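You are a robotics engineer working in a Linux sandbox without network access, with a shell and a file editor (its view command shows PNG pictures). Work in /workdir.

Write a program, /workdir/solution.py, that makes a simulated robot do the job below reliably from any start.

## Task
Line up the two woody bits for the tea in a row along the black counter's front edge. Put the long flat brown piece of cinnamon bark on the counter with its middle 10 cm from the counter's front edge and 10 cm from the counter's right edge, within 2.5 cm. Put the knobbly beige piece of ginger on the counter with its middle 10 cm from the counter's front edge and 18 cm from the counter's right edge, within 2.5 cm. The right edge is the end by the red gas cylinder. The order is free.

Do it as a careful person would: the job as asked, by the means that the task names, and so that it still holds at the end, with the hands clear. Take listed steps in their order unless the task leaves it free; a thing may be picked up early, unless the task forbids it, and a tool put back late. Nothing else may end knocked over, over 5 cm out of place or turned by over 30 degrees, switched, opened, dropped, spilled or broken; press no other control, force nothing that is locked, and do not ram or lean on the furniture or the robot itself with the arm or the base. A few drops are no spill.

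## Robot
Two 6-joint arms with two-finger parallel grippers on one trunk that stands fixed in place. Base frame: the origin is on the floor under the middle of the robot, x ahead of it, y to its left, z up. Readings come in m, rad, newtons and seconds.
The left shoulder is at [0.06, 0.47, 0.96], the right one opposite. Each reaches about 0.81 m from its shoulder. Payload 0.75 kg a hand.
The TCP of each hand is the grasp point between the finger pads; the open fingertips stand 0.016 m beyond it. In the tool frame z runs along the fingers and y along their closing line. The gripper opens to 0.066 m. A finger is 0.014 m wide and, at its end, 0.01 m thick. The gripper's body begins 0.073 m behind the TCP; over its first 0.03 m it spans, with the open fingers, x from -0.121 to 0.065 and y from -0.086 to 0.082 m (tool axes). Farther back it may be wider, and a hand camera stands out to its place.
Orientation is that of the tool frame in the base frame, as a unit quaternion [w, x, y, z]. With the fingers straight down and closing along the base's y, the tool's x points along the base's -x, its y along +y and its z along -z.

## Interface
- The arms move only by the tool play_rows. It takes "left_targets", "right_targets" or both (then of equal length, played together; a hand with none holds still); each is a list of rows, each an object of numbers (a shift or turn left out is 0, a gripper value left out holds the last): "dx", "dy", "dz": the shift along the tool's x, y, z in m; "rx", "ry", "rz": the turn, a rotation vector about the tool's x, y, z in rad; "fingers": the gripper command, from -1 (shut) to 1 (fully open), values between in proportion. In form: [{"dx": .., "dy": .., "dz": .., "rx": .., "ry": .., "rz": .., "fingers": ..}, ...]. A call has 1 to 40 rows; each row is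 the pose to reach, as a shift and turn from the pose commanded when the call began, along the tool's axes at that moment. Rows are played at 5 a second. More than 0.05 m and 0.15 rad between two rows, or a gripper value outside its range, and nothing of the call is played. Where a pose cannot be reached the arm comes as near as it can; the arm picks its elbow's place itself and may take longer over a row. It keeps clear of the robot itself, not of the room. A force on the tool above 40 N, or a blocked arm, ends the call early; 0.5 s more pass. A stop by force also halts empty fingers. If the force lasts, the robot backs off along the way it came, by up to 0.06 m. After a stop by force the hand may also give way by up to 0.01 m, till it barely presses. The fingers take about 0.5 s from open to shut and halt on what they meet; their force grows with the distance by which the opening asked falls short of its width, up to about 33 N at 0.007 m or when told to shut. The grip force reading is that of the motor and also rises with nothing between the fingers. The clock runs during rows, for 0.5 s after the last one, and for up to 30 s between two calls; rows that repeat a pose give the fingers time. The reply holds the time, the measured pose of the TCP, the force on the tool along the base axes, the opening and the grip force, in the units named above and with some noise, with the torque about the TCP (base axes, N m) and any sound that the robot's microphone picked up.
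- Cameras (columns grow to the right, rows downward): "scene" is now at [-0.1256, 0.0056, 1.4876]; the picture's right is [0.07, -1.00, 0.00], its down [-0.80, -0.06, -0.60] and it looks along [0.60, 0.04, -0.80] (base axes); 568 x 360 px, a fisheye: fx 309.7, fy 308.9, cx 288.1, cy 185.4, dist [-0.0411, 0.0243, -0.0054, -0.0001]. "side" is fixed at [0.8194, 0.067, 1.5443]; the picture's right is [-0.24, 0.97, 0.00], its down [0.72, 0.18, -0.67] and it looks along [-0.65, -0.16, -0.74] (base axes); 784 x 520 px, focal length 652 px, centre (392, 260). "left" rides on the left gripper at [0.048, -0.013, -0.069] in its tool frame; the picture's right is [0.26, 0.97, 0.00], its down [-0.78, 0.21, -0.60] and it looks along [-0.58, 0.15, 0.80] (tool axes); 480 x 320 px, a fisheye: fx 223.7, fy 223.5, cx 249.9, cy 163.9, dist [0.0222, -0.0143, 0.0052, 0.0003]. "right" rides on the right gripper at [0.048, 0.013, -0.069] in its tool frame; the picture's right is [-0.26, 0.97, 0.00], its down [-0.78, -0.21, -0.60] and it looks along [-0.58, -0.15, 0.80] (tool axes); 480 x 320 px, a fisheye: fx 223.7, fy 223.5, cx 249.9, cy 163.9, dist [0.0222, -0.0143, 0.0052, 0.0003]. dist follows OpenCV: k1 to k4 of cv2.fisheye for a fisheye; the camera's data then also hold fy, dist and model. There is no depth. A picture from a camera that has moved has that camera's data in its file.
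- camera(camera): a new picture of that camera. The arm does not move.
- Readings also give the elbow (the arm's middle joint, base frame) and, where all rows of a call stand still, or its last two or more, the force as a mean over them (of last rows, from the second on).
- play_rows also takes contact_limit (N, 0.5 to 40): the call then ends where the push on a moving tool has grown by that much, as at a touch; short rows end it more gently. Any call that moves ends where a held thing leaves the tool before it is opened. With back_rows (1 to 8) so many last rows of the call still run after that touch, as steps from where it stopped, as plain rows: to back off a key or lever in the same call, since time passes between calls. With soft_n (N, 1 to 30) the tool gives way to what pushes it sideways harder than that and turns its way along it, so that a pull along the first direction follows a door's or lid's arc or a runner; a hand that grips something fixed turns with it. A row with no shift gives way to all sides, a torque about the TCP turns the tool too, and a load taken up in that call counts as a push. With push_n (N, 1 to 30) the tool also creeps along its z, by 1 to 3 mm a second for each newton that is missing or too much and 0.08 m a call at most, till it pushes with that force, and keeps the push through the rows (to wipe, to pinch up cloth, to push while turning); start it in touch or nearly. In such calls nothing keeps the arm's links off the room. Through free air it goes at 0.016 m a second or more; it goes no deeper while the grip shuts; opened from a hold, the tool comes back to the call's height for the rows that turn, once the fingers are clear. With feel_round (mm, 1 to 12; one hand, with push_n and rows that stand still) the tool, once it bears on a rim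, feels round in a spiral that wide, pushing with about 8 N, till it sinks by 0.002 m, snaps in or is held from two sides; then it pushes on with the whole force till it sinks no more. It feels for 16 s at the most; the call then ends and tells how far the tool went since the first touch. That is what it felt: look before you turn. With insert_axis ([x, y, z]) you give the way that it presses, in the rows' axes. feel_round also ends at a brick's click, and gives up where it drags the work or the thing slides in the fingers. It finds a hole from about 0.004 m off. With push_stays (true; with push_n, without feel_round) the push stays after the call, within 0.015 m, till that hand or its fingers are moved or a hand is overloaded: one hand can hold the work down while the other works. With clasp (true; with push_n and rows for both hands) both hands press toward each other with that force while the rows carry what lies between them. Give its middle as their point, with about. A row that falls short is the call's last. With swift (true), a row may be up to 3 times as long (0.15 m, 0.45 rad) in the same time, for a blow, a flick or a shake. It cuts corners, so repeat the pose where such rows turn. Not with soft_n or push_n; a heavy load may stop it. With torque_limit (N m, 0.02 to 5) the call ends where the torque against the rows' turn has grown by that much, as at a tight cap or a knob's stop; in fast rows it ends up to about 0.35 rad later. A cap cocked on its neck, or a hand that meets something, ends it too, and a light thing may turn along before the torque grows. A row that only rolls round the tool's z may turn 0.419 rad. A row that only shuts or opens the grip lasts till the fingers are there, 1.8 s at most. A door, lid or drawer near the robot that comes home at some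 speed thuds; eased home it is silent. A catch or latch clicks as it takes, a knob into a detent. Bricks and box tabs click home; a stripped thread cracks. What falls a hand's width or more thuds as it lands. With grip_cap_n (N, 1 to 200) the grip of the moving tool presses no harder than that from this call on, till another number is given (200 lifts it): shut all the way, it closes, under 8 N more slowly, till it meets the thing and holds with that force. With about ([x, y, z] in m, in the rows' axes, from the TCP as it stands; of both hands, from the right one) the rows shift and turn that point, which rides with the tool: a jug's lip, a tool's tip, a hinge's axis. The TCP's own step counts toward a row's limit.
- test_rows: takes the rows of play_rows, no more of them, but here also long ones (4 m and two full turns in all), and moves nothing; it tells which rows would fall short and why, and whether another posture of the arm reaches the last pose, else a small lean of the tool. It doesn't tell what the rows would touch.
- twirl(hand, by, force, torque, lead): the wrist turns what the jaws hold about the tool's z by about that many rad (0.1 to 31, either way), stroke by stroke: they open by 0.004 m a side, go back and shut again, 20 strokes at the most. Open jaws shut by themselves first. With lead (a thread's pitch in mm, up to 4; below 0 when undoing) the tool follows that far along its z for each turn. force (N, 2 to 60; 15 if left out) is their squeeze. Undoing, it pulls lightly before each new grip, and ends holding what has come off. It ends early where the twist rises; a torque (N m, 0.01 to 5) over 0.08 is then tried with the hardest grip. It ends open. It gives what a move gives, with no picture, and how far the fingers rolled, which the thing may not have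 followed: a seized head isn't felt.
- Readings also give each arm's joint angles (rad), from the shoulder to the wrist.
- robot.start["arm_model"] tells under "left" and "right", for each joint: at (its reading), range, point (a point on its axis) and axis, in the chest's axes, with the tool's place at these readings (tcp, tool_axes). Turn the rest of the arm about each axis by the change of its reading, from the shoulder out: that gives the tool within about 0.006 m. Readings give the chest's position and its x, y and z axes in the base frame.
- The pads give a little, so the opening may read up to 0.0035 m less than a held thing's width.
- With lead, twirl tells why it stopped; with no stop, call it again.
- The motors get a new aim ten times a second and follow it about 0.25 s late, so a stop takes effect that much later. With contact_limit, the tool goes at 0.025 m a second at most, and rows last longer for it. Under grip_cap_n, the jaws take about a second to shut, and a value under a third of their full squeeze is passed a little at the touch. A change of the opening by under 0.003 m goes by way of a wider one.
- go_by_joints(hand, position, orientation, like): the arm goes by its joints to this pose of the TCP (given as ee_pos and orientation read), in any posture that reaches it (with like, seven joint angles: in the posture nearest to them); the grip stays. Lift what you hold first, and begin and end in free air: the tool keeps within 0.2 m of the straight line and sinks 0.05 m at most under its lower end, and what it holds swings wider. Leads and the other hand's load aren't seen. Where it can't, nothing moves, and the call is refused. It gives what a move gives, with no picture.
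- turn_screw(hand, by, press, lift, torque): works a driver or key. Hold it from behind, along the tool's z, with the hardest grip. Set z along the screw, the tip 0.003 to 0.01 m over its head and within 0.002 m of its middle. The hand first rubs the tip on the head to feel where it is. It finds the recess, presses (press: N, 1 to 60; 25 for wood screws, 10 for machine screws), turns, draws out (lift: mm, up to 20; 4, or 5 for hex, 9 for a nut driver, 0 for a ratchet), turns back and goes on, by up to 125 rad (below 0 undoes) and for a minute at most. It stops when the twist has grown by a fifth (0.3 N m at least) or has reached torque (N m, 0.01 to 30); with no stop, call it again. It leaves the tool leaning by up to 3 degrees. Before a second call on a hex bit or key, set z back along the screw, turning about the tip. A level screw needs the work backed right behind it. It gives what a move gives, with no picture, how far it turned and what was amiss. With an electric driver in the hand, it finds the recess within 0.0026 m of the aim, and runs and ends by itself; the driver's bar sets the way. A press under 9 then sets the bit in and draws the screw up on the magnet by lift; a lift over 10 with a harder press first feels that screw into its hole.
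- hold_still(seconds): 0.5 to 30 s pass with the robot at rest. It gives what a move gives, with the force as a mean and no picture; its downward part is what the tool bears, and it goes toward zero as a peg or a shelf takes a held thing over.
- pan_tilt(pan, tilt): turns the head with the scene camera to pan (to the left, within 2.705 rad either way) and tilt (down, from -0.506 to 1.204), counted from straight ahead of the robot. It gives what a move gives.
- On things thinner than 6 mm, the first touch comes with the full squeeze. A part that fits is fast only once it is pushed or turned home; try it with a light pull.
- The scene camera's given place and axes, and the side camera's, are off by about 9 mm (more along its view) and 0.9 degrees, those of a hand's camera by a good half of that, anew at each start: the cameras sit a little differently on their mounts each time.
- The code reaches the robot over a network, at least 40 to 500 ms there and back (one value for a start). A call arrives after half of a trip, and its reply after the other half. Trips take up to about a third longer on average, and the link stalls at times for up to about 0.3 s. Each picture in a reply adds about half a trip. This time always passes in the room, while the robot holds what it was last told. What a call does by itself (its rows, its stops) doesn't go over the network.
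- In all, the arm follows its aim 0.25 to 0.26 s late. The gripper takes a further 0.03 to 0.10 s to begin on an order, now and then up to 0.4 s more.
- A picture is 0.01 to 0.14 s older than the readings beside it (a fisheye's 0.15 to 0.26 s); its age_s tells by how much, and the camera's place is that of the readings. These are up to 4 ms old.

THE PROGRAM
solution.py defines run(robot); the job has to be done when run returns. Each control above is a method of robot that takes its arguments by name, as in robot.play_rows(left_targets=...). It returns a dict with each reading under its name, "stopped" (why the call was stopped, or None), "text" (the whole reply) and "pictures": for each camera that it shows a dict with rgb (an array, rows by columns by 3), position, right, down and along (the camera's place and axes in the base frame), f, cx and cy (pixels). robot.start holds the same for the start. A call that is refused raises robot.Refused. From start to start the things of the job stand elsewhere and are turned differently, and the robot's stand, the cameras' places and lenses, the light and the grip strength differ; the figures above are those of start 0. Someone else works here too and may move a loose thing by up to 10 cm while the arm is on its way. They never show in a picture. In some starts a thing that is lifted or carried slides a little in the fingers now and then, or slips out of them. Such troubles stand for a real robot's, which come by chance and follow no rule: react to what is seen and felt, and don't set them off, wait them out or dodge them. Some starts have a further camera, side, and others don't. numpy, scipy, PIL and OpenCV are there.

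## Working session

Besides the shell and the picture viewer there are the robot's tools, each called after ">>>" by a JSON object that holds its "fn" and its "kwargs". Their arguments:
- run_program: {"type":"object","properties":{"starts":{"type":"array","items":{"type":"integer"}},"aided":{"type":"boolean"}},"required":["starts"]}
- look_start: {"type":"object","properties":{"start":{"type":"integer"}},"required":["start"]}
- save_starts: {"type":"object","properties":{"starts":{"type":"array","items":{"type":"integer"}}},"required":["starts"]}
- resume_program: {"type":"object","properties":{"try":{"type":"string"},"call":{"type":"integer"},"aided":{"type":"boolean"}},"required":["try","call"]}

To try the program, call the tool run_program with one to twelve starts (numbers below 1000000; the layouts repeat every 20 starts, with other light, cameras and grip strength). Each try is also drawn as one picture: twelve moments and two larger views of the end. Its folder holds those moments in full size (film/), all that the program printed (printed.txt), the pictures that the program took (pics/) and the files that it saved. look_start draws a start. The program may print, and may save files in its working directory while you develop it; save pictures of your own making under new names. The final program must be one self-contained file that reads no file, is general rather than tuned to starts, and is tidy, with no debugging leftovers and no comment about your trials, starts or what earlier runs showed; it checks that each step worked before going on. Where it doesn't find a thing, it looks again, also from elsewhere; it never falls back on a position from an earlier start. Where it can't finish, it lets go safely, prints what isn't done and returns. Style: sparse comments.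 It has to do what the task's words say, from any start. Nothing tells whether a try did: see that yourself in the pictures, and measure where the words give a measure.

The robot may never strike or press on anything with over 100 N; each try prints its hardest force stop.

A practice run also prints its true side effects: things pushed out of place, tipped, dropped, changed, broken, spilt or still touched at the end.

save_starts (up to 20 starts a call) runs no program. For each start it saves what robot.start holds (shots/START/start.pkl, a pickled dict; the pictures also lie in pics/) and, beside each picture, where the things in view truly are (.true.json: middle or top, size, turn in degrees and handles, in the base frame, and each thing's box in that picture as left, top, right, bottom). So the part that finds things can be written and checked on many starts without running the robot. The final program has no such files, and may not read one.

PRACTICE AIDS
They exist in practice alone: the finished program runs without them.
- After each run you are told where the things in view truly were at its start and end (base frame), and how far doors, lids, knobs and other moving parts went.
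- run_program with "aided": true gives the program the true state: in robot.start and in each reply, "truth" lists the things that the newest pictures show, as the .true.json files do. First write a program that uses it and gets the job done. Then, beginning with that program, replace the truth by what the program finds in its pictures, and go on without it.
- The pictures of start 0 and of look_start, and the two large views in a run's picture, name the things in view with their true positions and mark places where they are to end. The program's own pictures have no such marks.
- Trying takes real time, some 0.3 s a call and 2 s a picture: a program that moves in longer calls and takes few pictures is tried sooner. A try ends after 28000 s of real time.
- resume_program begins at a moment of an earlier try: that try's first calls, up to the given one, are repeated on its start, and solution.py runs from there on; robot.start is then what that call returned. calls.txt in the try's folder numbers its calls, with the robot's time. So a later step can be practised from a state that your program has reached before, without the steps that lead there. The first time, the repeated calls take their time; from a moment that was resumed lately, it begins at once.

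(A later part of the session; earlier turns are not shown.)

```bash
cd /workdir; python3 -c "
import pickle,json,glob
for i in range(20):
    s=pickle.load(open(f'shots/{i}/start.pkl','rb'))
    print(i, list(s['pictures']), s['left_ee_pos'], s['right_ee_pos'], s['chest position'] if 'chest position' in s else None, s['pictures']['scene']['position'], s.get('head pan, tilt'))
    seen={}
    for f in glob.glob(f'shots/{i}/pics/*.true.json'):
        d=json.load(open(f))
        for t in (d if isinstance(d,list) else d.get('things',d)):
            seen[t['name']]=t
    for n,t in sorted(seen.items()): print('    ',{k:v for k,v in t.items() if k!='box'})
"
```

```text
0 ['scene', 'right', 'left', 'side'] [0.2877, 0.0365, 1.0718] [0.3604, -0.2131, 1.0151] [0.0002, -0.0, 0.96] [-0.1256  0.0056  1.4876] [0.068, 0.929]
     {'name': 'cinnamon bark piece', 'centre': [0.353, 0.04, 0.852], 'size': [0.042, 0.009, 0.003], 'yaw': -70.0, 'tilt': 0, 'foot_top_z': [0.85, 0.853]}
     {'name': 'gas hose', 'centre': [0.679, -0.238, 0.743], 'corners': [[0.655, 0.053, 0.905], [0.655, 0.053, 0.905], [0.585, -0.42, 0.56], [0.712, -0.388, 0.566]], 'top_z': 0.906}
     {'name': 'gas stove', 'centre': [0.559, 0.356, 0.906], 'size': [0.598, 0.33, 0.112], 'yaw': -92.0, 'tilt': 0, 'foot_top_z': [0.85, 0.962]}
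     {'name': 'ginger piece', 'centre': [0.397, -0.171, 0.857], 'size': [0.027, 0.021, 0.014], 'yaw': 3.0, 'tilt': 0, 'foot_top_z': [0.85, 0.864]}
     {'name': 'right burner knob', 'centre': [0.387, 0.247, 0.906], 'handles': [[0.377, 0.247, 0.906]], 'moves': 'turns', 'axis': [-1.0, 0.03, 0.0], 'pivot': [0.397, 0.246, 0.906], 'now': 0.0, 'shut_open': [0.0, 165.0]}
     {'name': 'right counter end', 'top': [0.4, -0.07, 0.85], 'size': [0.22, 0.32], 'yaw': -90.0}
     {'name': 'right pan support', 'centre': [0.565, 0.229, 0.953], 'size': [0.19, 0.19, 0.04], 'yaw': -92.0, 'tilt': 0, 'foot_top_z': [0.933, 0.973]}
1 ['scene', 'right', 'left', 'side'] [0.3764, 0.2663, 1.0477] [0.3474, -0.0677, 1.0129] [0.0003, -0.0, 0.96] [-0.1165  0.0047  1.5005] [0.052, 0.78]
     {'name': 'cinnamon bark piece', 'centre': [0.339, 0.185, 0.852], 'size': [0.042, 0.009, 0.003], 'yaw': -70.0, 'tilt': 0, 'foot_top_z': [0.85, 0.853]}
     {'name': 'gas hose', 'centre': [0.679, -0.189, 0.743], 'corners': [[0.655, 0.103, 0.905], [0.655, 0.103, 0.905], [0.585, -0.37, 0.56], [0.712, -0.338, 0.566]], 'top_z': 0.906}
     {'name': 'gas stove', 'centre': [0.559, 0.406, 0.906], 'size': [0.598, 0.33, 0.112], 'yaw': -92.0, 'tilt': 0, 'foot_top_z': [0.85, 0.962]}
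     {'name': 'ginger piece', 'centre': [0.411, 0.021, 0.857], 'size': [0.027, 0.021, 0.014], 'yaw': 129.0, 'tilt': 0, 'foot_top_z': [0.85, 0.864]}
     {'name': 'left burner knob', 'centre': [0.395, 0.566, 0.906], 'handles': [[0.385, 0.567, 0.906]], 'moves': 'turns', 'axis': [-1.0, 0.03, 0.0], 'pivot': [0.405, 0.566, 0.906], 'now': 0.0, 'shut_open': [0.0, 165.0]}
     {'name': 'left pan support', 'centre': [0.573, 0.549, 0.953], 'size': [0.19, 0.19, 0.04], 'yaw': -92.0, 'tilt': 0, 'foot_top_z': [0.933, 0.973]}
     {'name': 'right burner knob', 'centre': [0.387, 0.297, 0.906], 'handles': [[0.377, 0.297, 0.906]], 'moves': 'turns', 'axis': [-1.0, 0.03, 0.0], 'pivot': [0.397, 0.296, 0.906], 'now': 0.0, 'shut_open': [0.0, 165.0]}
     {'name': 'right counter end', 'top': [0.4, -0.02, 0.85], 'size': [0.22, 0.32], 'yaw': -90.0}
     {'name': 'right pan support', 'centre': [0.565, 0.279, 0.953], 'size': [0.19, 0.19, 0.04], 'yaw': -92.0, 'tilt': 0, 'foot_top_z': [0.933, 0.973]}
2 ['scene', 'right', 'left', 'side'] [0.2871, 0.2076, 1.1449] [0.2889, -0.0266, 1.0638] [0.0001, -0.0002, 0.96] [-0.1338  0.0359  1.4854] [0.456, 0.942]
     {'name': 'cinnamon bark piece', 'centre': [0.254, 0.24, 0.852], 'size': [0.042, 0.009, 0.003], 'yaw': -70.0, 'tilt': 0, 'foot_top_z': [0.85, 0.853]}
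     {'name': 'gas stove', 'centre': [0.559, 0.406, 0.906], 'size': [0.598, 0.33, 0.112], 'yaw': -92.0, 'tilt': 0, 'foot_top_z': [0.85, 0.962]}
     {'name': 'ginger piece', 'centre': [0.383, 0.055, 0.857], 'size': [0.027, 0.021, 0.014], 'yaw': 25.0, 'tilt': 0, 'foot_top_z': [0.85, 0.864]}
     {'name': 'left burner knob', 'centre': [0.395, 0.566, 0.906], 'handles': [[0.385, 0.567, 0.906]], 'moves': 'turns', 'axis': [-1.0, 0.03, 0.0], 'pivot': [0.405, 0.566, 0.906], 'now': 0.0, 'shut_open': [0.0, 165.0]}
     {'name': 'right burner knob', 'centre': [0.387, 0.297, 0.906], 'handles': [[0.377, 0.297, 0.906]], 'moves': 'turns', 'axis': [-1.0, 0.03, 0.0], 'pivot': [0.397, 0.296, 0.906], 'now': 0.0, 'shut_open': [0.0, 165.0]}
     {'name': 'right counter end', 'top': [0.4, -0.02, 0.85], 'size': [0.22, 0.32], 'yaw': -90.0}
     {'name': 'right pan support', 'centre': [0.565, 0.279, 0.953], 'size': [0.19, 0.19, 0.04], 'yaw': -92.0, 'tilt': 0, 'foot_top_z': [0.933, 0.973]}
3 ['scene', 'right', 'left', 'side'] [0.2775, 0.0849, 1.0826] [0.2931, -0.1985, 1.1073] [-0.0002, 0.0001, 0.9601] [-0.1248 -0.0338  1.4976] [-0.391, 0.812]
     {'name': 'cinnamon bark piece', 'centre': [0.272, 0.02, 0.852], 'size': [0.042, 0.009, 0.003], 'yaw': -70.0, 'tilt': 0, 'foot_top_z': [0.85, 0.853]}
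     {'name': 'gas stove', 'centre': [0.559, 0.356, 0.906], 'size': [0.598, 0.33, 0.112], 'yaw': -92.0, 'tilt': 0, 'foot_top_z': [0.85, 0.962]}
     {'name': 'ginger piece', 'centre': [0.361, -0.039, 0.857], 'size': [0.027, 0.021, 0.014], 'yaw': -2.0, 'tilt': 0, 'foot_top_z': [0.85, 0.864]}
     {'name': 'right burner knob', 'centre': [0.387, 0.247, 0.906], 'handles': [[0.377, 0.247, 0.906]], 'moves': 'turns', 'axis': [-1.0, 0.03, 0.0], 'pivot': [0.397, 0.246, 0.906], 'now': 0.0, 'shut_open': [0.0, 165.0]}
     {'name': 'right counter end', 'top': [0.4, -0.07, 0.85], 'size': [0.22, 0.32], 'yaw': -90.0}
     {'name': 'right pan support', 'centre': [0.565, 0.229, 0.953], 'size': [0.19, 0.19, 0.04], 'yaw': -92.0, 'tilt': 0, 'foot_top_z': [0.933, 0.973]}
4 ['scene', 'right', 'left', 'side'] [0.3373, 0.1075, 1.0131] [0.3717, -0.1912, 1.0149] [0.0, 0.0002, 0.9599] [-0.1272  0.0322  1.4934] [0.382, 0.859]
     {'name': 'cinnamon bark piece', 'centre': [0.333, 0.077, 0.852], 'size': [0.042, 0.009, 0.003], 'yaw': -70.0, 'tilt': 0, 'foot_top_z': [0.85, 0.853]}
     {'name': 'gas hose', 'centre': [0.679, -0.189, 0.743], 'corners': [[0.655, 0.103, 0.905], [0.655, 0.103, 0.905], [0.585, -0.37, 0.56], [0.712, -0.338, 0.566]], 'top_z': 0.906}
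     {'name': 'gas stove', 'centre': [0.559, 0.406, 0.906], 'size': [0.598, 0.33, 0.112], 'yaw': -92.0, 'tilt': 0, 'foot_top_z': [0.85, 0.962]}
     {'name': 'ginger piece', 'centre': [0.369, -0.104, 0.857], 'size': [0.027, 0.021, 0.014], 'yaw': -69.0, 'tilt': 0, 'foot_top_z': [0.85, 0.864]}
     {'name': 'right burner knob', 'centre': [0.387, 0.297, 0.906], 'handles': [[0.377, 0.297, 0.906]], 'moves': 'turns', 'axis': [-1.0, 0.03, 0.0], 'pivot': [0.397, 0.296, 0.906], 'now': 0.0, 'shut_open': [0.0, 165.0]}
     {'name': 'right counter end', 'top': [0.4, -0.02, 0.85], 'size': [0.22, 0.32], 'yaw': -90.0}
     {'name': 'right pan support', 'centre': [0.565, 0.279, 0.953], 'size': [0.19, 0.19, 0.04], 'yaw': -92.0, 'tilt': 0, 'foot_top_z': [0.933, 0.973]}
5 ['scene', 'right', 'left', 'side'] [0.3365, 0.2495, 1.0635] [0.2742, -0.0948, 1.0892] [-0.0, 0.0001, 0.9599] [-0.1415  0.0211  1.4746] [0.311, 1.101]
     {'name': 'cinnamon bark piece', 'centre': [0.281, 0.175, 0.852], 'size': [0.042, 0.009, 0.003], 'yaw': -70.0, 'tilt': 0, 'foot_top_z': [0.85, 0.853]}
     {'name': 'gas stove', 'centre': [0.559, 0.406, 0.906], 'size': [0.598, 0.33, 0.112], 'yaw': -92.0, 'tilt': 0, 'foot_top_z': [0.85, 0.962]}
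     {'name': 'ginger piece', 'centre': [0.375, 0.037, 0.857], 'size': [0.027, 0.021, 0.014], 'yaw': 75.0, 'tilt': 0, 'foot_top_z': [0.85, 0.864]}
     {'name': 'left burner knob', 'centre': [0.395, 0.566, 0.906], 'handles': [[0.385, 0.567, 0.906]], 'moves': 'turns', 'axis': [-1.0, 0.03, 0.0], 'pivot': [0.405, 0.566, 0.906], 'now': 0.0, 'shut_open': [0.0, 165.0]}
     {'name': 'left pan support', 'centre': [0.573, 0.549, 0.953], 'size': [0.19, 0.19, 0.04], 'yaw': -92.0, 'tilt': 0, 'foot_top_z': [0.933, 0.973]}
     {'name': 'right burner knob', 'centre': [0.387, 0.297, 0.906], 'handles': [[0.377, 0.297, 0.906]], 'moves': 'turns', 'axis': [-1.0, 0.03, 0.0], 'pivot': [0.397, 0.296, 0.906], 'now': 0.0, 'shut_open': [0.0, 165.0]}
     {'name': 'right counter end', 'top': [0.4, -0.02, 0.85], 'size': [0.22, 0.32], 'yaw': -90.0}
     {'name': 'right pan support', 'centre': [0.565, 0.279, 0.953], 'size': [0.19, 0.19, 0.04], 'yaw': -92.0, 'tilt': 0, 'foot_top_z': [0.933, 0.973]}
6 ['scene', 'right', 'left', 'side'] [0.3554, 0.2682, 1.045] [0.2823, -0.0655, 1.0854] [0.0, -0.0001, 0.96] [-0.1257 -0.0119  1.4885] [-0.145, 0.918]
     {'name': 'cinnamon bark piece', 'centre': [0.271, 0.27, 0.852], 'size': [0.042, 0.009, 0.003], 'yaw': -70.0, 'tilt': 0, 'foot_top_z': [0.85, 0.853]}
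     {'name': 'gas stove', 'centre': [0.559, 0.406, 0.906], 'size': [0.598, 0.33, 0.112], 'yaw': -92.0, 'tilt': 0, 'foot_top_z': [0.85, 0.962]}
     {'name': 'ginger piece', 'centre': [0.382, 0.047, 0.857], 'size': [0.027, 0.021, 0.014], 'yaw': 75.0, 'tilt': 0, 'foot_top_z': [0.85, 0.864]}
     {'name': 'left burner knob', 'centre': [0.395, 0.566, 0.906], 'handles': [[0.385, 0.567, 0.906]], 'moves': 'turns', 'axis': [-1.0, 0.03, 0.0], 'pivot': [0.405, 0.566, 0.906], 'now': 0.0, 'shut_open': [0.0, 165.0]}
     {'name': 'left pan support', 'centre': [0.573, 0.549, 0.953], 'size': [0.19, 0.19, 0.04], 'yaw': -92.0, 'tilt': 0, 'foot_top_z': [0.933, 0.973]}
     {'name': 'right burner knob', 'centre': [0.387, 0.297, 0.906], 'handles': [[0.377, 0.297, 0.906]], 'moves': 'turns', 'axis': [-1.0, 0.03, 0.0], 'pivot': [0.397, 0.296, 0.906], 'now': 0.0, 'shut_open': [0.0, 165.0]}
     {'name': 'right counter end', 'top': [0.4, -0.02, 0.85], 'size': [0.22, 0.32], 'yaw': -90.0}
     {'name': 'right pan support', 'centre': [0.565, 0.279, 0.953], 'size': [0.19, 0.19, 0.04], 'yaw': -92.0, 'tilt': 0, 'foot_top_z': [0.933, 0.973]}
7 ['scene', 'right', 'left', 'side'] [0.2939, 0.198, 1.1127] [0.3299, -0.1291, 1.0146] [0.0001, -0.0001, 0.96] [-0.1313 -0.0157  1.4828] [-0.204, 0.99]
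     {'name': 'cinnamon bark piece', 'centre': [0.386, 0.191, 0.852], 'size': [0.042, 0.009, 0.003], 'yaw': -70.0, 'tilt': 0, 'foot_top_z': [0.85, 0.853]}
     {'name': 'gas stove', 'centre': [0.609, 0.406, 0.906], 'size': [0.598, 0.33, 0.112], 'yaw': -92.0, 'tilt': 0, 'foot_top_z': [0.85, 0.962]}
     {'name': 'ginger piece', 'centre': [0.409, -0.005, 0.857], 'size': [0.027, 0.021, 0.014], 'yaw': -11.0, 'tilt': 0, 'foot_top_z': [0.85, 0.864]}
     {'name': 'left burner knob', 'centre': [0.445, 0.567, 0.906], 'handles': [[0.435, 0.567, 0.906]], 'moves': 'turns', 'axis': [-1.0, 0.03, 0.0], 'pivot': [0.455, 0.566, 0.906], 'now': 0.0, 'shut_open': [0.0, 165.0]}
     {'name': 'right burner knob', 'centre': [0.437, 0.297, 0.906], 'handles': [[0.427, 0.297, 0.906]], 'moves': 'turns', 'axis': [-1.0, 0.03, 0.0], 'pivot': [0.447, 0.296, 0.906], 'now': 0.0, 'shut_open': [0.0, 165.0]}
     {'name': 'right counter end', 'top': [0.45, -0.02, 0.85], 'size': [0.22, 0.32], 'yaw': -90.0}
     {'name': 'right pan support', 'centre': [0.615, 0.279, 0.953], 'size': [0.19, 0.19, 0.04], 'yaw': -92.0, 'tilt': 0, 'foot_top_z': [0.933, 0.973]}
8 ['scene', 'right', 'left', 'side'] [0.3418, 0.0938, 1.0411] [0.3349, -0.2513, 1.0631] [0.0001, 0.0, 0.96] [-0.1503 -0.0222  1.4685] [-0.374, 1.196]
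     {'name': 'cinnamon bark piece', 'centre': [0.263, 0.014, 0.852], 'size': [0.042, 0.009, 0.003], 'yaw': -70.0, 'tilt': 0, 'foot_top_z': [0.85, 0.853]}
     {'name': 'gas stove', 'centre': [0.559, 0.356, 0.906], 'size': [0.598, 0.33, 0.112], 'yaw': -92.0, 'tilt': 0, 'foot_top_z': [0.85, 0.962]}
     {'name': 'ginger piece', 'centre': [0.377, -0.106, 0.857], 'size': [0.027, 0.021, 0.014], 'yaw': 90.0, 'tilt': 0, 'foot_top_z': [0.85, 0.864]}
     {'name': 'left burner knob', 'centre': [0.395, 0.516, 0.906], 'handles': [[0.385, 0.517, 0.906]], 'moves': 'turns', 'axis': [-1.0, 0.03, 0.0], 'pivot': [0.405, 0.516, 0.906], 'now': 0.0, 'shut_open': [0.0, 165.0]}
     {'name': 'right burner knob', 'centre': [0.387, 0.247, 0.906], 'handles': [[0.377, 0.247, 0.906]], 'moves': 'turns', 'axis': [-1.0, 0.03, 0.0], 'pivot': [0.397, 0.246, 0.906], 'now': 0.0, 'shut_open': [0.0, 165.0]}
     {'name': 'right counter end', 'top': [0.4, -0.07, 0.85], 'size': [0.22, 0.32], 'yaw': -90.0}
     {'name': 'right pan support', 'centre': [0.565, 0.229, 0.953], 'size': [0.19, 0.19, 0.04], 'yaw': -92.0, 'tilt': 0, 'foot_top_z': [0.933, 0.973]}
9 ['scene', 'right', 'left', 'side'] [0.3088, 0.1741, 1.0788] [0.3368, -0.1102, 1.0134] [0.0, -0.0001, 0.9597] [-0.12    0.0193  1.498 ] [0.218, 0.808]
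     {'name': 'cinnamon bark piece', 'centre': [0.291, 0.169, 0.852], 'size': [0.042, 0.009, 0.003], 'yaw': -70.0, 'tilt': 0, 'foot_top_z': [0.85, 0.853]}
     {'name': 'gas hose', 'centre': [0.679, -0.188, 0.743], 'corners': [[0.655, 0.103, 0.905], [0.655, 0.103, 0.905], [0.585, -0.37, 0.56], [0.712, -0.338, 0.566]], 'top_z': 0.906}
     {'name': 'gas stove', 'centre': [0.559, 0.406, 0.906], 'size': [0.598, 0.33, 0.112], 'yaw': -92.0, 'tilt': 0, 'foot_top_z': [0.85, 0.962]}
     {'name': 'ginger piece', 'centre': [0.422, -0.092, 0.857], 'size': [0.027, 0.021, 0.014], 'yaw': -71.0, 'tilt': 0, 'foot_top_z': [0.85, 0.864]}
     {'name': 'left burner knob', 'centre': [0.395, 0.567, 0.906], 'handles': [[0.385, 0.567, 0.906]], 'moves': 'turns', 'axis': [-1.0, 0.03, 0.0], 'pivot': [0.405, 0.566, 0.906], 'now': 0.0, 'shut_open': [0.0, 165.0]}
     {'name': 'right burner knob', 'centre': [0.387, 0.297, 0.906], 'handles': [[0.377, 0.297, 0.906]], 'moves': 'turns', 'axis': [-1.0, 0.03, 0.0], 'pivot': [0.397, 0.296, 0.906], 'now': 0.0, 'shut_open': [0.0, 165.0]}
     {'name': 'right counter end', 'top': [0.4, -0.02, 0.85], 'size': [0.22, 0.32], 'yaw': -90.0}
     {'name': 'right pan support', 'centre': [0.565, 0.279, 0.953], 'size': [0.19, 0.19, 0.04], 'yaw': -92.0, 'tilt': 0, 'foot_top_z': [0.933, 0.973]}
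10 ['scene', 'right', 'left', 'side'] [0.263, 0.1238, 1.0805] [0.3156, -0.1608, 1.0507] [-0.0004, -0.0001, 0.9601] [-0.1123  0.0046  1.5081] [0.049, 0.698]
     {'name': 'cinnamon bark piece', 'centre': [0.376, 0.103, 0.852], 'size': [0.042, 0.009, 0.003], 'yaw': -70.0, 'tilt': 0, 'foot_top_z': [0.85, 0.853]}
     {'name': 'ginger piece', 'centre': [0.442, -0.132, 0.857], 'size': [0.027, 0.021, 0.014], 'yaw': -88.0, 'tilt': 0, 'foot_top_z': [0.85, 0.864]}
     {'name': 'right burner knob', 'centre': [0.437, 0.297, 0.906], 'handles': [[0.427, 0.297, 0.906]], 'moves': 'turns', 'axis': [-1.0, 0.03, 0.0], 'pivot': [0.447, 0.296, 0.906], 'now': 0.0, 'shut_open': [0.0, 165.0]}
     {'name': 'right counter end', 'top': [0.45, -0.02, 0.85], 'size': [0.22, 0.32], 'yaw': -90.0}
     {'name': 'right pan support', 'centre': [0.615, 0.279, 0.953], 'size': [0.19, 0.19, 0.04], 'yaw': -92.0, 'tilt': 0, 'foot_top_z': [0.933, 0.973]}
11 ['scene', 'right', 'left', 'side'] [0.3655, 0.2034, 1.015] [0.3438, -0.086, 1.0139] [-0.0, -0.0, 0.9602] [-0.1302  0.0538  1.506 ] [0.611, 0.719]
     {'name': 'cinnamon bark piece', 'centre': [0.294, 0.211, 0.852], 'size': [0.042, 0.009, 0.003], 'yaw': -70.0, 'tilt': 0, 'foot_top_z': [0.85, 0.853]}
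     {'name': 'gas hose', 'centre': [0.679, -0.189, 0.743], 'corners': [[0.655, 0.103, 0.905], [0.655, 0.103, 0.905], [0.585, -0.37, 0.56], [0.712, -0.338, 0.566]], 'top_z': 0.906}
     {'name': 'gas stove', 'centre': [0.559, 0.406, 0.906], 'size': [0.598, 0.33, 0.112], 'yaw': -92.0, 'tilt': 0, 'foot_top_z': [0.85, 0.962]}
     {'name': 'ginger piece', 'centre': [0.349, -0.084, 0.857], 'size': [0.027, 0.021, 0.014], 'yaw': -173.0, 'tilt': 0, 'foot_top_z': [0.85, 0.864]}
     {'name': 'left burner knob', 'centre': [0.395, 0.566, 0.906], 'handles': [[0.385, 0.567, 0.906]], 'moves': 'turns', 'axis': [-1.0, 0.03, 0.0], 'pivot': [0.405, 0.566, 0.906], 'now': 0.0, 'shut_open': [0.0, 165.0]}
     {'name': 'left pan support', 'centre': [0.573, 0.549, 0.953], 'size': [0.19, 0.19, 0.04], 'yaw': -92.0, 'tilt': 0, 'foot_top_z': [0.933, 0.973]}
     {'name': 'right burner knob', 'centre': [0.387, 0.297, 0.906], 'handles': [[0.377, 0.297, 0.906]], 'moves': 'turns', 'axis': [-1.0, 0.03, 0.0], 'pivot': [0.397, 0.296, 0.906], 'now': 0.0, 'shut_open': [0.0, 165.0]}
     {'name': 'right counter end', 'top': [0.4, -0.02, 0.85], 'size': [0.22, 0.32], 'yaw': -90.0}
     {'name': 'right pan support', 'centre': [0.565, 0.279, 0.953], 'size': [0.19, 0.19, 0.04], 'yaw': -92.0, 'tilt': 0, 'foot_top_z': [0.933, 0.973]}
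12 ['scene', 'right', 'left', 'side'] [0.2848, 0.0571, 1.059] [0.3686, -0.1972, 1.0394] [0.0001, -0.0002, 0.9601] [-0.1514  0.024   1.4682] [0.407, 1.201]
     {'name': 'cinnamon bark piece', 'centre': [0.308, 0.032, 0.852], 'size': [0.042, 0.009, 0.003], 'yaw': -70.0, 'tilt': 0, 'foot_top_z': [0.85, 0.853]}
     {'name': 'gas hose', 'centre': [0.679, -0.239, 0.743], 'corners': [[0.655, 0.053, 0.905], [0.655, 0.053, 0.905], [0.585, -0.42, 0.56], [0.712, -0.388, 0.566]], 'top_z': 0.906}
     {'name': 'gas stove', 'centre': [0.559, 0.356, 0.906], 'size': [0.598, 0.33, 0.112], 'yaw': -92.0, 'tilt': 0, 'foot_top_z': [0.85, 0.962]}
     {'name': 'ginger piece', 'centre': [0.424, -0.111, 0.857], 'size': [0.027, 0.021, 0.014], 'yaw': 176.0, 'tilt': 0, 'foot_top_z': [0.85, 0.864]}
     {'name': 'right burner knob', 'centre': [0.387, 0.247, 0.906], 'handles': [[0.377, 0.247, 0.906]], 'moves': 'turns', 'axis': [-1.0, 0.03, 0.0], 'pivot': [0.397, 0.246, 0.906], 'now': 0.0, 'shut_open': [0.0, 165.0]}
     {'name': 'right counter end', 'top': [0.4, -0.07, 0.85], 'size': [0.22, 0.32], 'yaw': -90.0}
     {'name': 'right pan support', 'centre': [0.565, 0.229, 0.953], 'size': [0.19, 0.19, 0.04], 'yaw': -92.0, 'tilt': 0, 'foot_top_z': [0.933, 0.973]}
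13 ['scene', 'right', 'left', 'side'] [0.3322, 0.1229, 1.0138] [0.2655, -0.1163, 1.0916] [0.0001, -0.0, 0.96] [-0.1211 -0.0441  1.5118] [-0.475, 0.66]
     {'name': 'cinnamon bark piece', 'centre': [0.382, 0.177, 0.852], 'size': [0.042, 0.009, 0.003], 'yaw': -70.0, 'tilt': 0, 'foot_top_z': [0.85, 0.853]}
     {'name': 'gas stove', 'centre': [0.609, 0.356, 0.906], 'size': [0.598, 0.33, 0.112], 'yaw': -92.0, 'tilt': 0, 'foot_top_z': [0.85, 0.962]}
     {'name': 'ginger piece', 'centre': [0.411, -0.058, 0.857], 'size': [0.027, 0.021, 0.014], 'yaw': 151.0, 'tilt': 0, 'foot_top_z': [0.85, 0.864]}
     {'name': 'left burner knob', 'centre': [0.445, 0.517, 0.906], 'handles': [[0.435, 0.517, 0.906]], 'moves': 'turns', 'axis': [-1.0, 0.03, 0.0], 'pivot': [0.455, 0.516, 0.906], 'now': 0.0, 'shut_open': [0.0, 165.0]}
     {'name': 'right burner knob', 'centre': [0.437, 0.247, 0.906], 'handles': [[0.427, 0.247, 0.906]], 'moves': 'turns', 'axis': [-1.0, 0.03, 0.0], 'pivot': [0.447, 0.246, 0.906], 'now': 0.0, 'shut_open': [0.0, 165.0]}
     {'name': 'right counter end', 'top': [0.45, -0.07, 0.85], 'size': [0.22, 0.32], 'yaw': -90.0}
     {'name': 'right pan support', 'centre': [0.615, 0.229, 0.953], 'size': [0.19, 0.19, 0.04], 'yaw': -92.0, 'tilt': 0, 'foot_top_z': [0.933, 0.973]}
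14 ['scene', 'right', 'left', 'side'] [0.3522, 0.034, 1.0121] [0.2901, -0.2029, 1.1397] [-0.0001, -0.0001, 0.96] [-0.1489 -0.0178  1.4684] [-0.297, 1.197]
     {'name': 'cinnamon bark piece', 'centre': [0.295, -0.024, 0.852], 'size': [0.042, 0.009, 0.003], 'yaw': -70.0, 'tilt': 0, 'foot_top_z': [0.85, 0.853]}
     {'name': 'gas stove', 'centre': [0.559, 0.356, 0.906], 'size': [0.598, 0.33, 0.112], 'yaw': -92.0, 'tilt': 0, 'foot_top_z': [0.85, 0.962]}
     {'name': 'ginger piece', 'centre': [0.365, -0.144, 0.857], 'size': [0.027, 0.021, 0.014], 'yaw': 157.0, 'tilt': 0, 'foot_top_z': [0.85, 0.864]}
     {'name': 'right burner knob', 'centre': [0.387, 0.247, 0.906], 'handles': [[0.377, 0.247, 0.906]], 'moves': 'turns', 'axis': [-1.0, 0.03, 0.0], 'pivot': [0.397, 0.246, 0.906], 'now': 0.0, 'shut_open': [0.0, 165.0]}
     {'name': 'right counter end', 'top': [0.4, -0.07, 0.85], 'size': [0.22, 0.32], 'yaw': -90.0}
     {'name': 'right pan support', 'centre': [0.565, 0.229, 0.953], 'size': [0.19, 0.19, 0.04], 'yaw': -92.0, 'tilt': 0, 'foot_top_z': [0.933, 0.973]}
15 ['scene', 'right', 'left', 'side'] [0.2651, 0.118, 1.0891] [0.2819, -0.0682, 1.0675] [0.0002, 0.0002, 0.9601] [-0.1173 -0.0064  1.4993] [-0.072, 0.792]
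     {'name': 'cinnamon bark piece', 'centre': [0.297, 0.183, 0.852], 'size': [0.042, 0.009, 0.003], 'yaw': -70.0, 'tilt': 0, 'foot_top_z': [0.85, 0.853]}
     {'name': 'ginger piece', 'centre': [0.425, -0.021, 0.857], 'size': [0.027, 0.021, 0.014], 'yaw': -65.0, 'tilt': 0, 'foot_top_z': [0.85, 0.864]}
     {'name': 'right burner knob', 'centre': [0.387, 0.297, 0.906], 'handles': [[0.377, 0.297, 0.906]], 'moves': 'turns', 'axis': [-1.0, 0.03, 0.0], 'pivot': [0.397, 0.296, 0.906], 'now': 0.0, 'shut_open': [0.0, 165.0]}
     {'name': 'right counter end', 'top': [0.4, -0.02, 0.85], 'size': [0.22, 0.32], 'yaw': -90.0}
     {'name': 'right pan support', 'centre': [0.565, 0.279, 0.953], 'size': [0.19, 0.19, 0.04], 'yaw': -92.0, 'tilt': 0, 'foot_top_z': [0.933, 0.973]}
16 ['scene', 'right', 'left', 'side'] [0.2658, 0.1156, 1.0779] [0.2697, -0.1063, 1.0654] [-0.0001, -0.0, 0.9599] [-0.1108  0.0206  1.5162] [0.211, 0.614]
     {'name': 'cinnamon bark piece', 'centre': [0.321, 0.083, 0.852], 'size': [0.042, 0.009, 0.003], 'yaw': -70.0, 'tilt': 0, 'foot_top_z': [0.85, 0.853]}
     {'name': 'ginger piece', 'centre': [0.375, -0.07, 0.857], 'size': [0.027, 0.021, 0.014], 'yaw': 178.0, 'tilt': 0, 'foot_top_z': [0.85, 0.864]}
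     {'name': 'right burner knob', 'centre': [0.387, 0.297, 0.906], 'handles': [[0.377, 0.297, 0.906]], 'moves': 'turns', 'axis': [-1.0, 0.03, 0.0], 'pivot': [0.397, 0.296, 0.906], 'now': 0.0, 'shut_open': [0.0, 165.0]}
     {'name': 'right counter end', 'top': [0.4, -0.02, 0.85], 'size': [0.22, 0.32], 'yaw': -90.0}
     {'name': 'right pan support', 'centre': [0.565, 0.279, 0.953], 'size': [0.19, 0.19, 0.04], 'yaw': -92.0, 'tilt': 0, 'foot_top_z': [0.933, 0.973]}
17 ['scene', 'right', 'left', 'side'] [0.3535, 0.2242, 1.0571] [0.2888, -0.0273, 1.0533] [-0.0, -0.0001, 0.9598] [-0.1095 -0.0164  1.5175] [-0.168, 0.6]
     {'name': 'cinnamon bark piece', 'centre': [0.285, 0.262, 0.852], 'size': [0.042, 0.009, 0.003], 'yaw': -70.0, 'tilt': 0, 'foot_top_z': [0.85, 0.853]}
     {'name': 'gas stove', 'centre': [0.559, 0.406, 0.906], 'size': [0.598, 0.33, 0.112], 'yaw': -92.0, 'tilt': 0, 'foot_top_z': [0.85, 0.962]}
     {'name': 'ginger piece', 'centre': [0.396, 0.073, 0.857], 'size': [0.027, 0.021, 0.014], 'yaw': -68.0, 'tilt': 0, 'foot_top_z': [0.85, 0.864]}
     {'name': 'left burner knob', 'centre': [0.395, 0.566, 0.906], 'handles': [[0.385, 0.567, 0.906]], 'moves': 'turns', 'axis': [-1.0, 0.03, 0.0], 'pivot': [0.405, 0.566, 0.906], 'now': 0.0, 'shut_open': [0.0, 165.0]}
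     {'name': 'left pan support', 'centre': [0.573, 0.549, 0.953], 'size': [0.19, 0.19, 0.04], 'yaw': -92.0, 'tilt': 0, 'foot_top_z': [0.933, 0.973]}
     {'name': 'right burner knob', 'centre': [0.387, 0.297, 0.906], 'handles': [[0.377, 0.297, 0.906]], 'moves': 'turns', 'axis': [-1.0, 0.03, 0.0], 'pivot': [0.397, 0.296, 0.906], 'now': 0.0, 'shut_open': [0.0, 165.0]}
     {'name': 'right counter end', 'top': [0.4, -0.02, 0.85], 'size': [0.22, 0.32], 'yaw': -90.0}
     {'name': 'right pan support', 'centre': [0.565, 0.279, 0.953], 'size': [0.19, 0.19, 0.04], 'yaw': -92.0, 'tilt': 0, 'foot_top_z': [0.933, 0.973]}
18 ['scene', 'right', 'left', 'side'] [0.3252, 0.1411, 1.0491] [0.2721, -0.1009, 1.0617] [0.0001, 0.0001, 0.9599] [-0.1306  0.027   1.487 ] [0.34, 0.937]
     {'name': 'cinnamon bark piece', 'centre': [0.306, 0.12, 0.852], 'size': [0.042, 0.009, 0.003], 'yaw': -70.0, 'tilt': 0, 'foot_top_z': [0.85, 0.853]}
     {'name': 'gas stove', 'centre': [0.559, 0.406, 0.906], 'size': [0.598, 0.33, 0.112], 'yaw': -92.0, 'tilt': 0, 'foot_top_z': [0.85, 0.962]}
     {'name': 'ginger piece', 'centre': [0.393, -0.068, 0.857], 'size': [0.027, 0.021, 0.014], 'yaw': 25.0, 'tilt': 0, 'foot_top_z': [0.85, 0.864]}
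     {'name': 'right burner knob', 'centre': [0.387, 0.297, 0.906], 'handles': [[0.377, 0.297, 0.906]], 'moves': 'turns', 'axis': [-1.0, 0.03, 0.0], 'pivot': [0.397, 0.296, 0.906], 'now': 0.0, 'shut_open': [0.0, 165.0]}
     {'name': 'right counter end', 'top': [0.4, -0.02, 0.85], 'size': [0.22, 0.32], 'yaw': -90.0}
     {'name': 'right pan support', 'centre': [0.565, 0.279, 0.953], 'size': [0.19, 0.19, 0.04], 'yaw': -92.0, 'tilt': 0, 'foot_top_z': [0.933, 0.973]}
19 ['scene', 'right', 'left', 'side'] [0.3505, 0.0506, 1.0128] [0.3504, -0.2287, 1.0732] [0.0001, -0.0001, 0.9601] [-0.1468  0.0172  1.4697] [0.279, 1.176]
     {'name': 'cinnamon bark piece', 'centre': [0.292, -0.016, 0.852], 'size': [0.042, 0.009, 0.003], 'yaw': -70.0, 'tilt': 0, 'foot_top_z': [0.85, 0.853]}
     {'name': 'gas stove', 'centre': [0.559, 0.356, 0.906], 'size': [0.598, 0.33, 0.112], 'yaw': -92.0, 'tilt': 0, 'foot_top_z': [0.85, 0.962]}
     {'name': 'ginger piece', 'centre': [0.386, -0.157, 0.857], 'size': [0.027, 0.021, 0.014], 'yaw': -40.0, 'tilt': 0, 'foot_top_z': [0.85, 0.864]}
     {'name': 'right burner knob', 'centre': [0.387, 0.247, 0.906], 'handles': [[0.377, 0.247, 0.906]], 'moves': 'turns', 'axis': [-1.0, 0.03, 0.0], 'pivot': [0.397, 0.246, 0.906], 'now': 0.0, 'shut_open': [0.0, 165.0]}
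     {'name': 'right counter end', 'top': [0.4, -0.07, 0.85], 'size': [0.22, 0.32], 'yaw': -90.0}
     {'name': 'right pan support', 'centre': [0.565, 0.229, 0.953], 'size': [0.19, 0.19, 0.04], 'yaw': -92.0, 'tilt': 0, 'foot_top_z': [0.933, 0.973]}
```

```bash
cd /workdir; mkdir -p dev out; cat > dev/mont.py <<'E'
import pickle,sys,numpy as np,cv2
cam=sys.argv[1]; ids=[int(a) for a in sys.argv[3:]]; cols=int(sys.argv[2])
ims=[]
for i in ids:
    s=pickle.load(open(f'/workdir/shots/{i}/start.pkl','rb'))
    im=s['pictures'][cam]['rgb'][:,:,::-1].copy()
    cv2.putText(im,str(i),(5,20),0,0.7,(0,255,0),2)
    ims.append(im)
while len(ims)%cols: ims.append(ims[0]*0)
cv2.imwrite(f'/workdir/out/m_{cam}.png',np.vstack([np.hstack(ims[k:k+cols]) for k in range(0,len(ims),cols)]))
E
python3 dev/mont.py scene 3 0 1 2 3 4 5 6 7 8; python3 dev/mont.py right 4 0 1 2 3 4 5 6 7 8 9 10 11;  python3 dev/mont.py left 4 0 1 2 3 4 5 6 7 8 9 10 11; python3 dev/mont.py side 2 1 2 3 7
```

```text
(no output)
```

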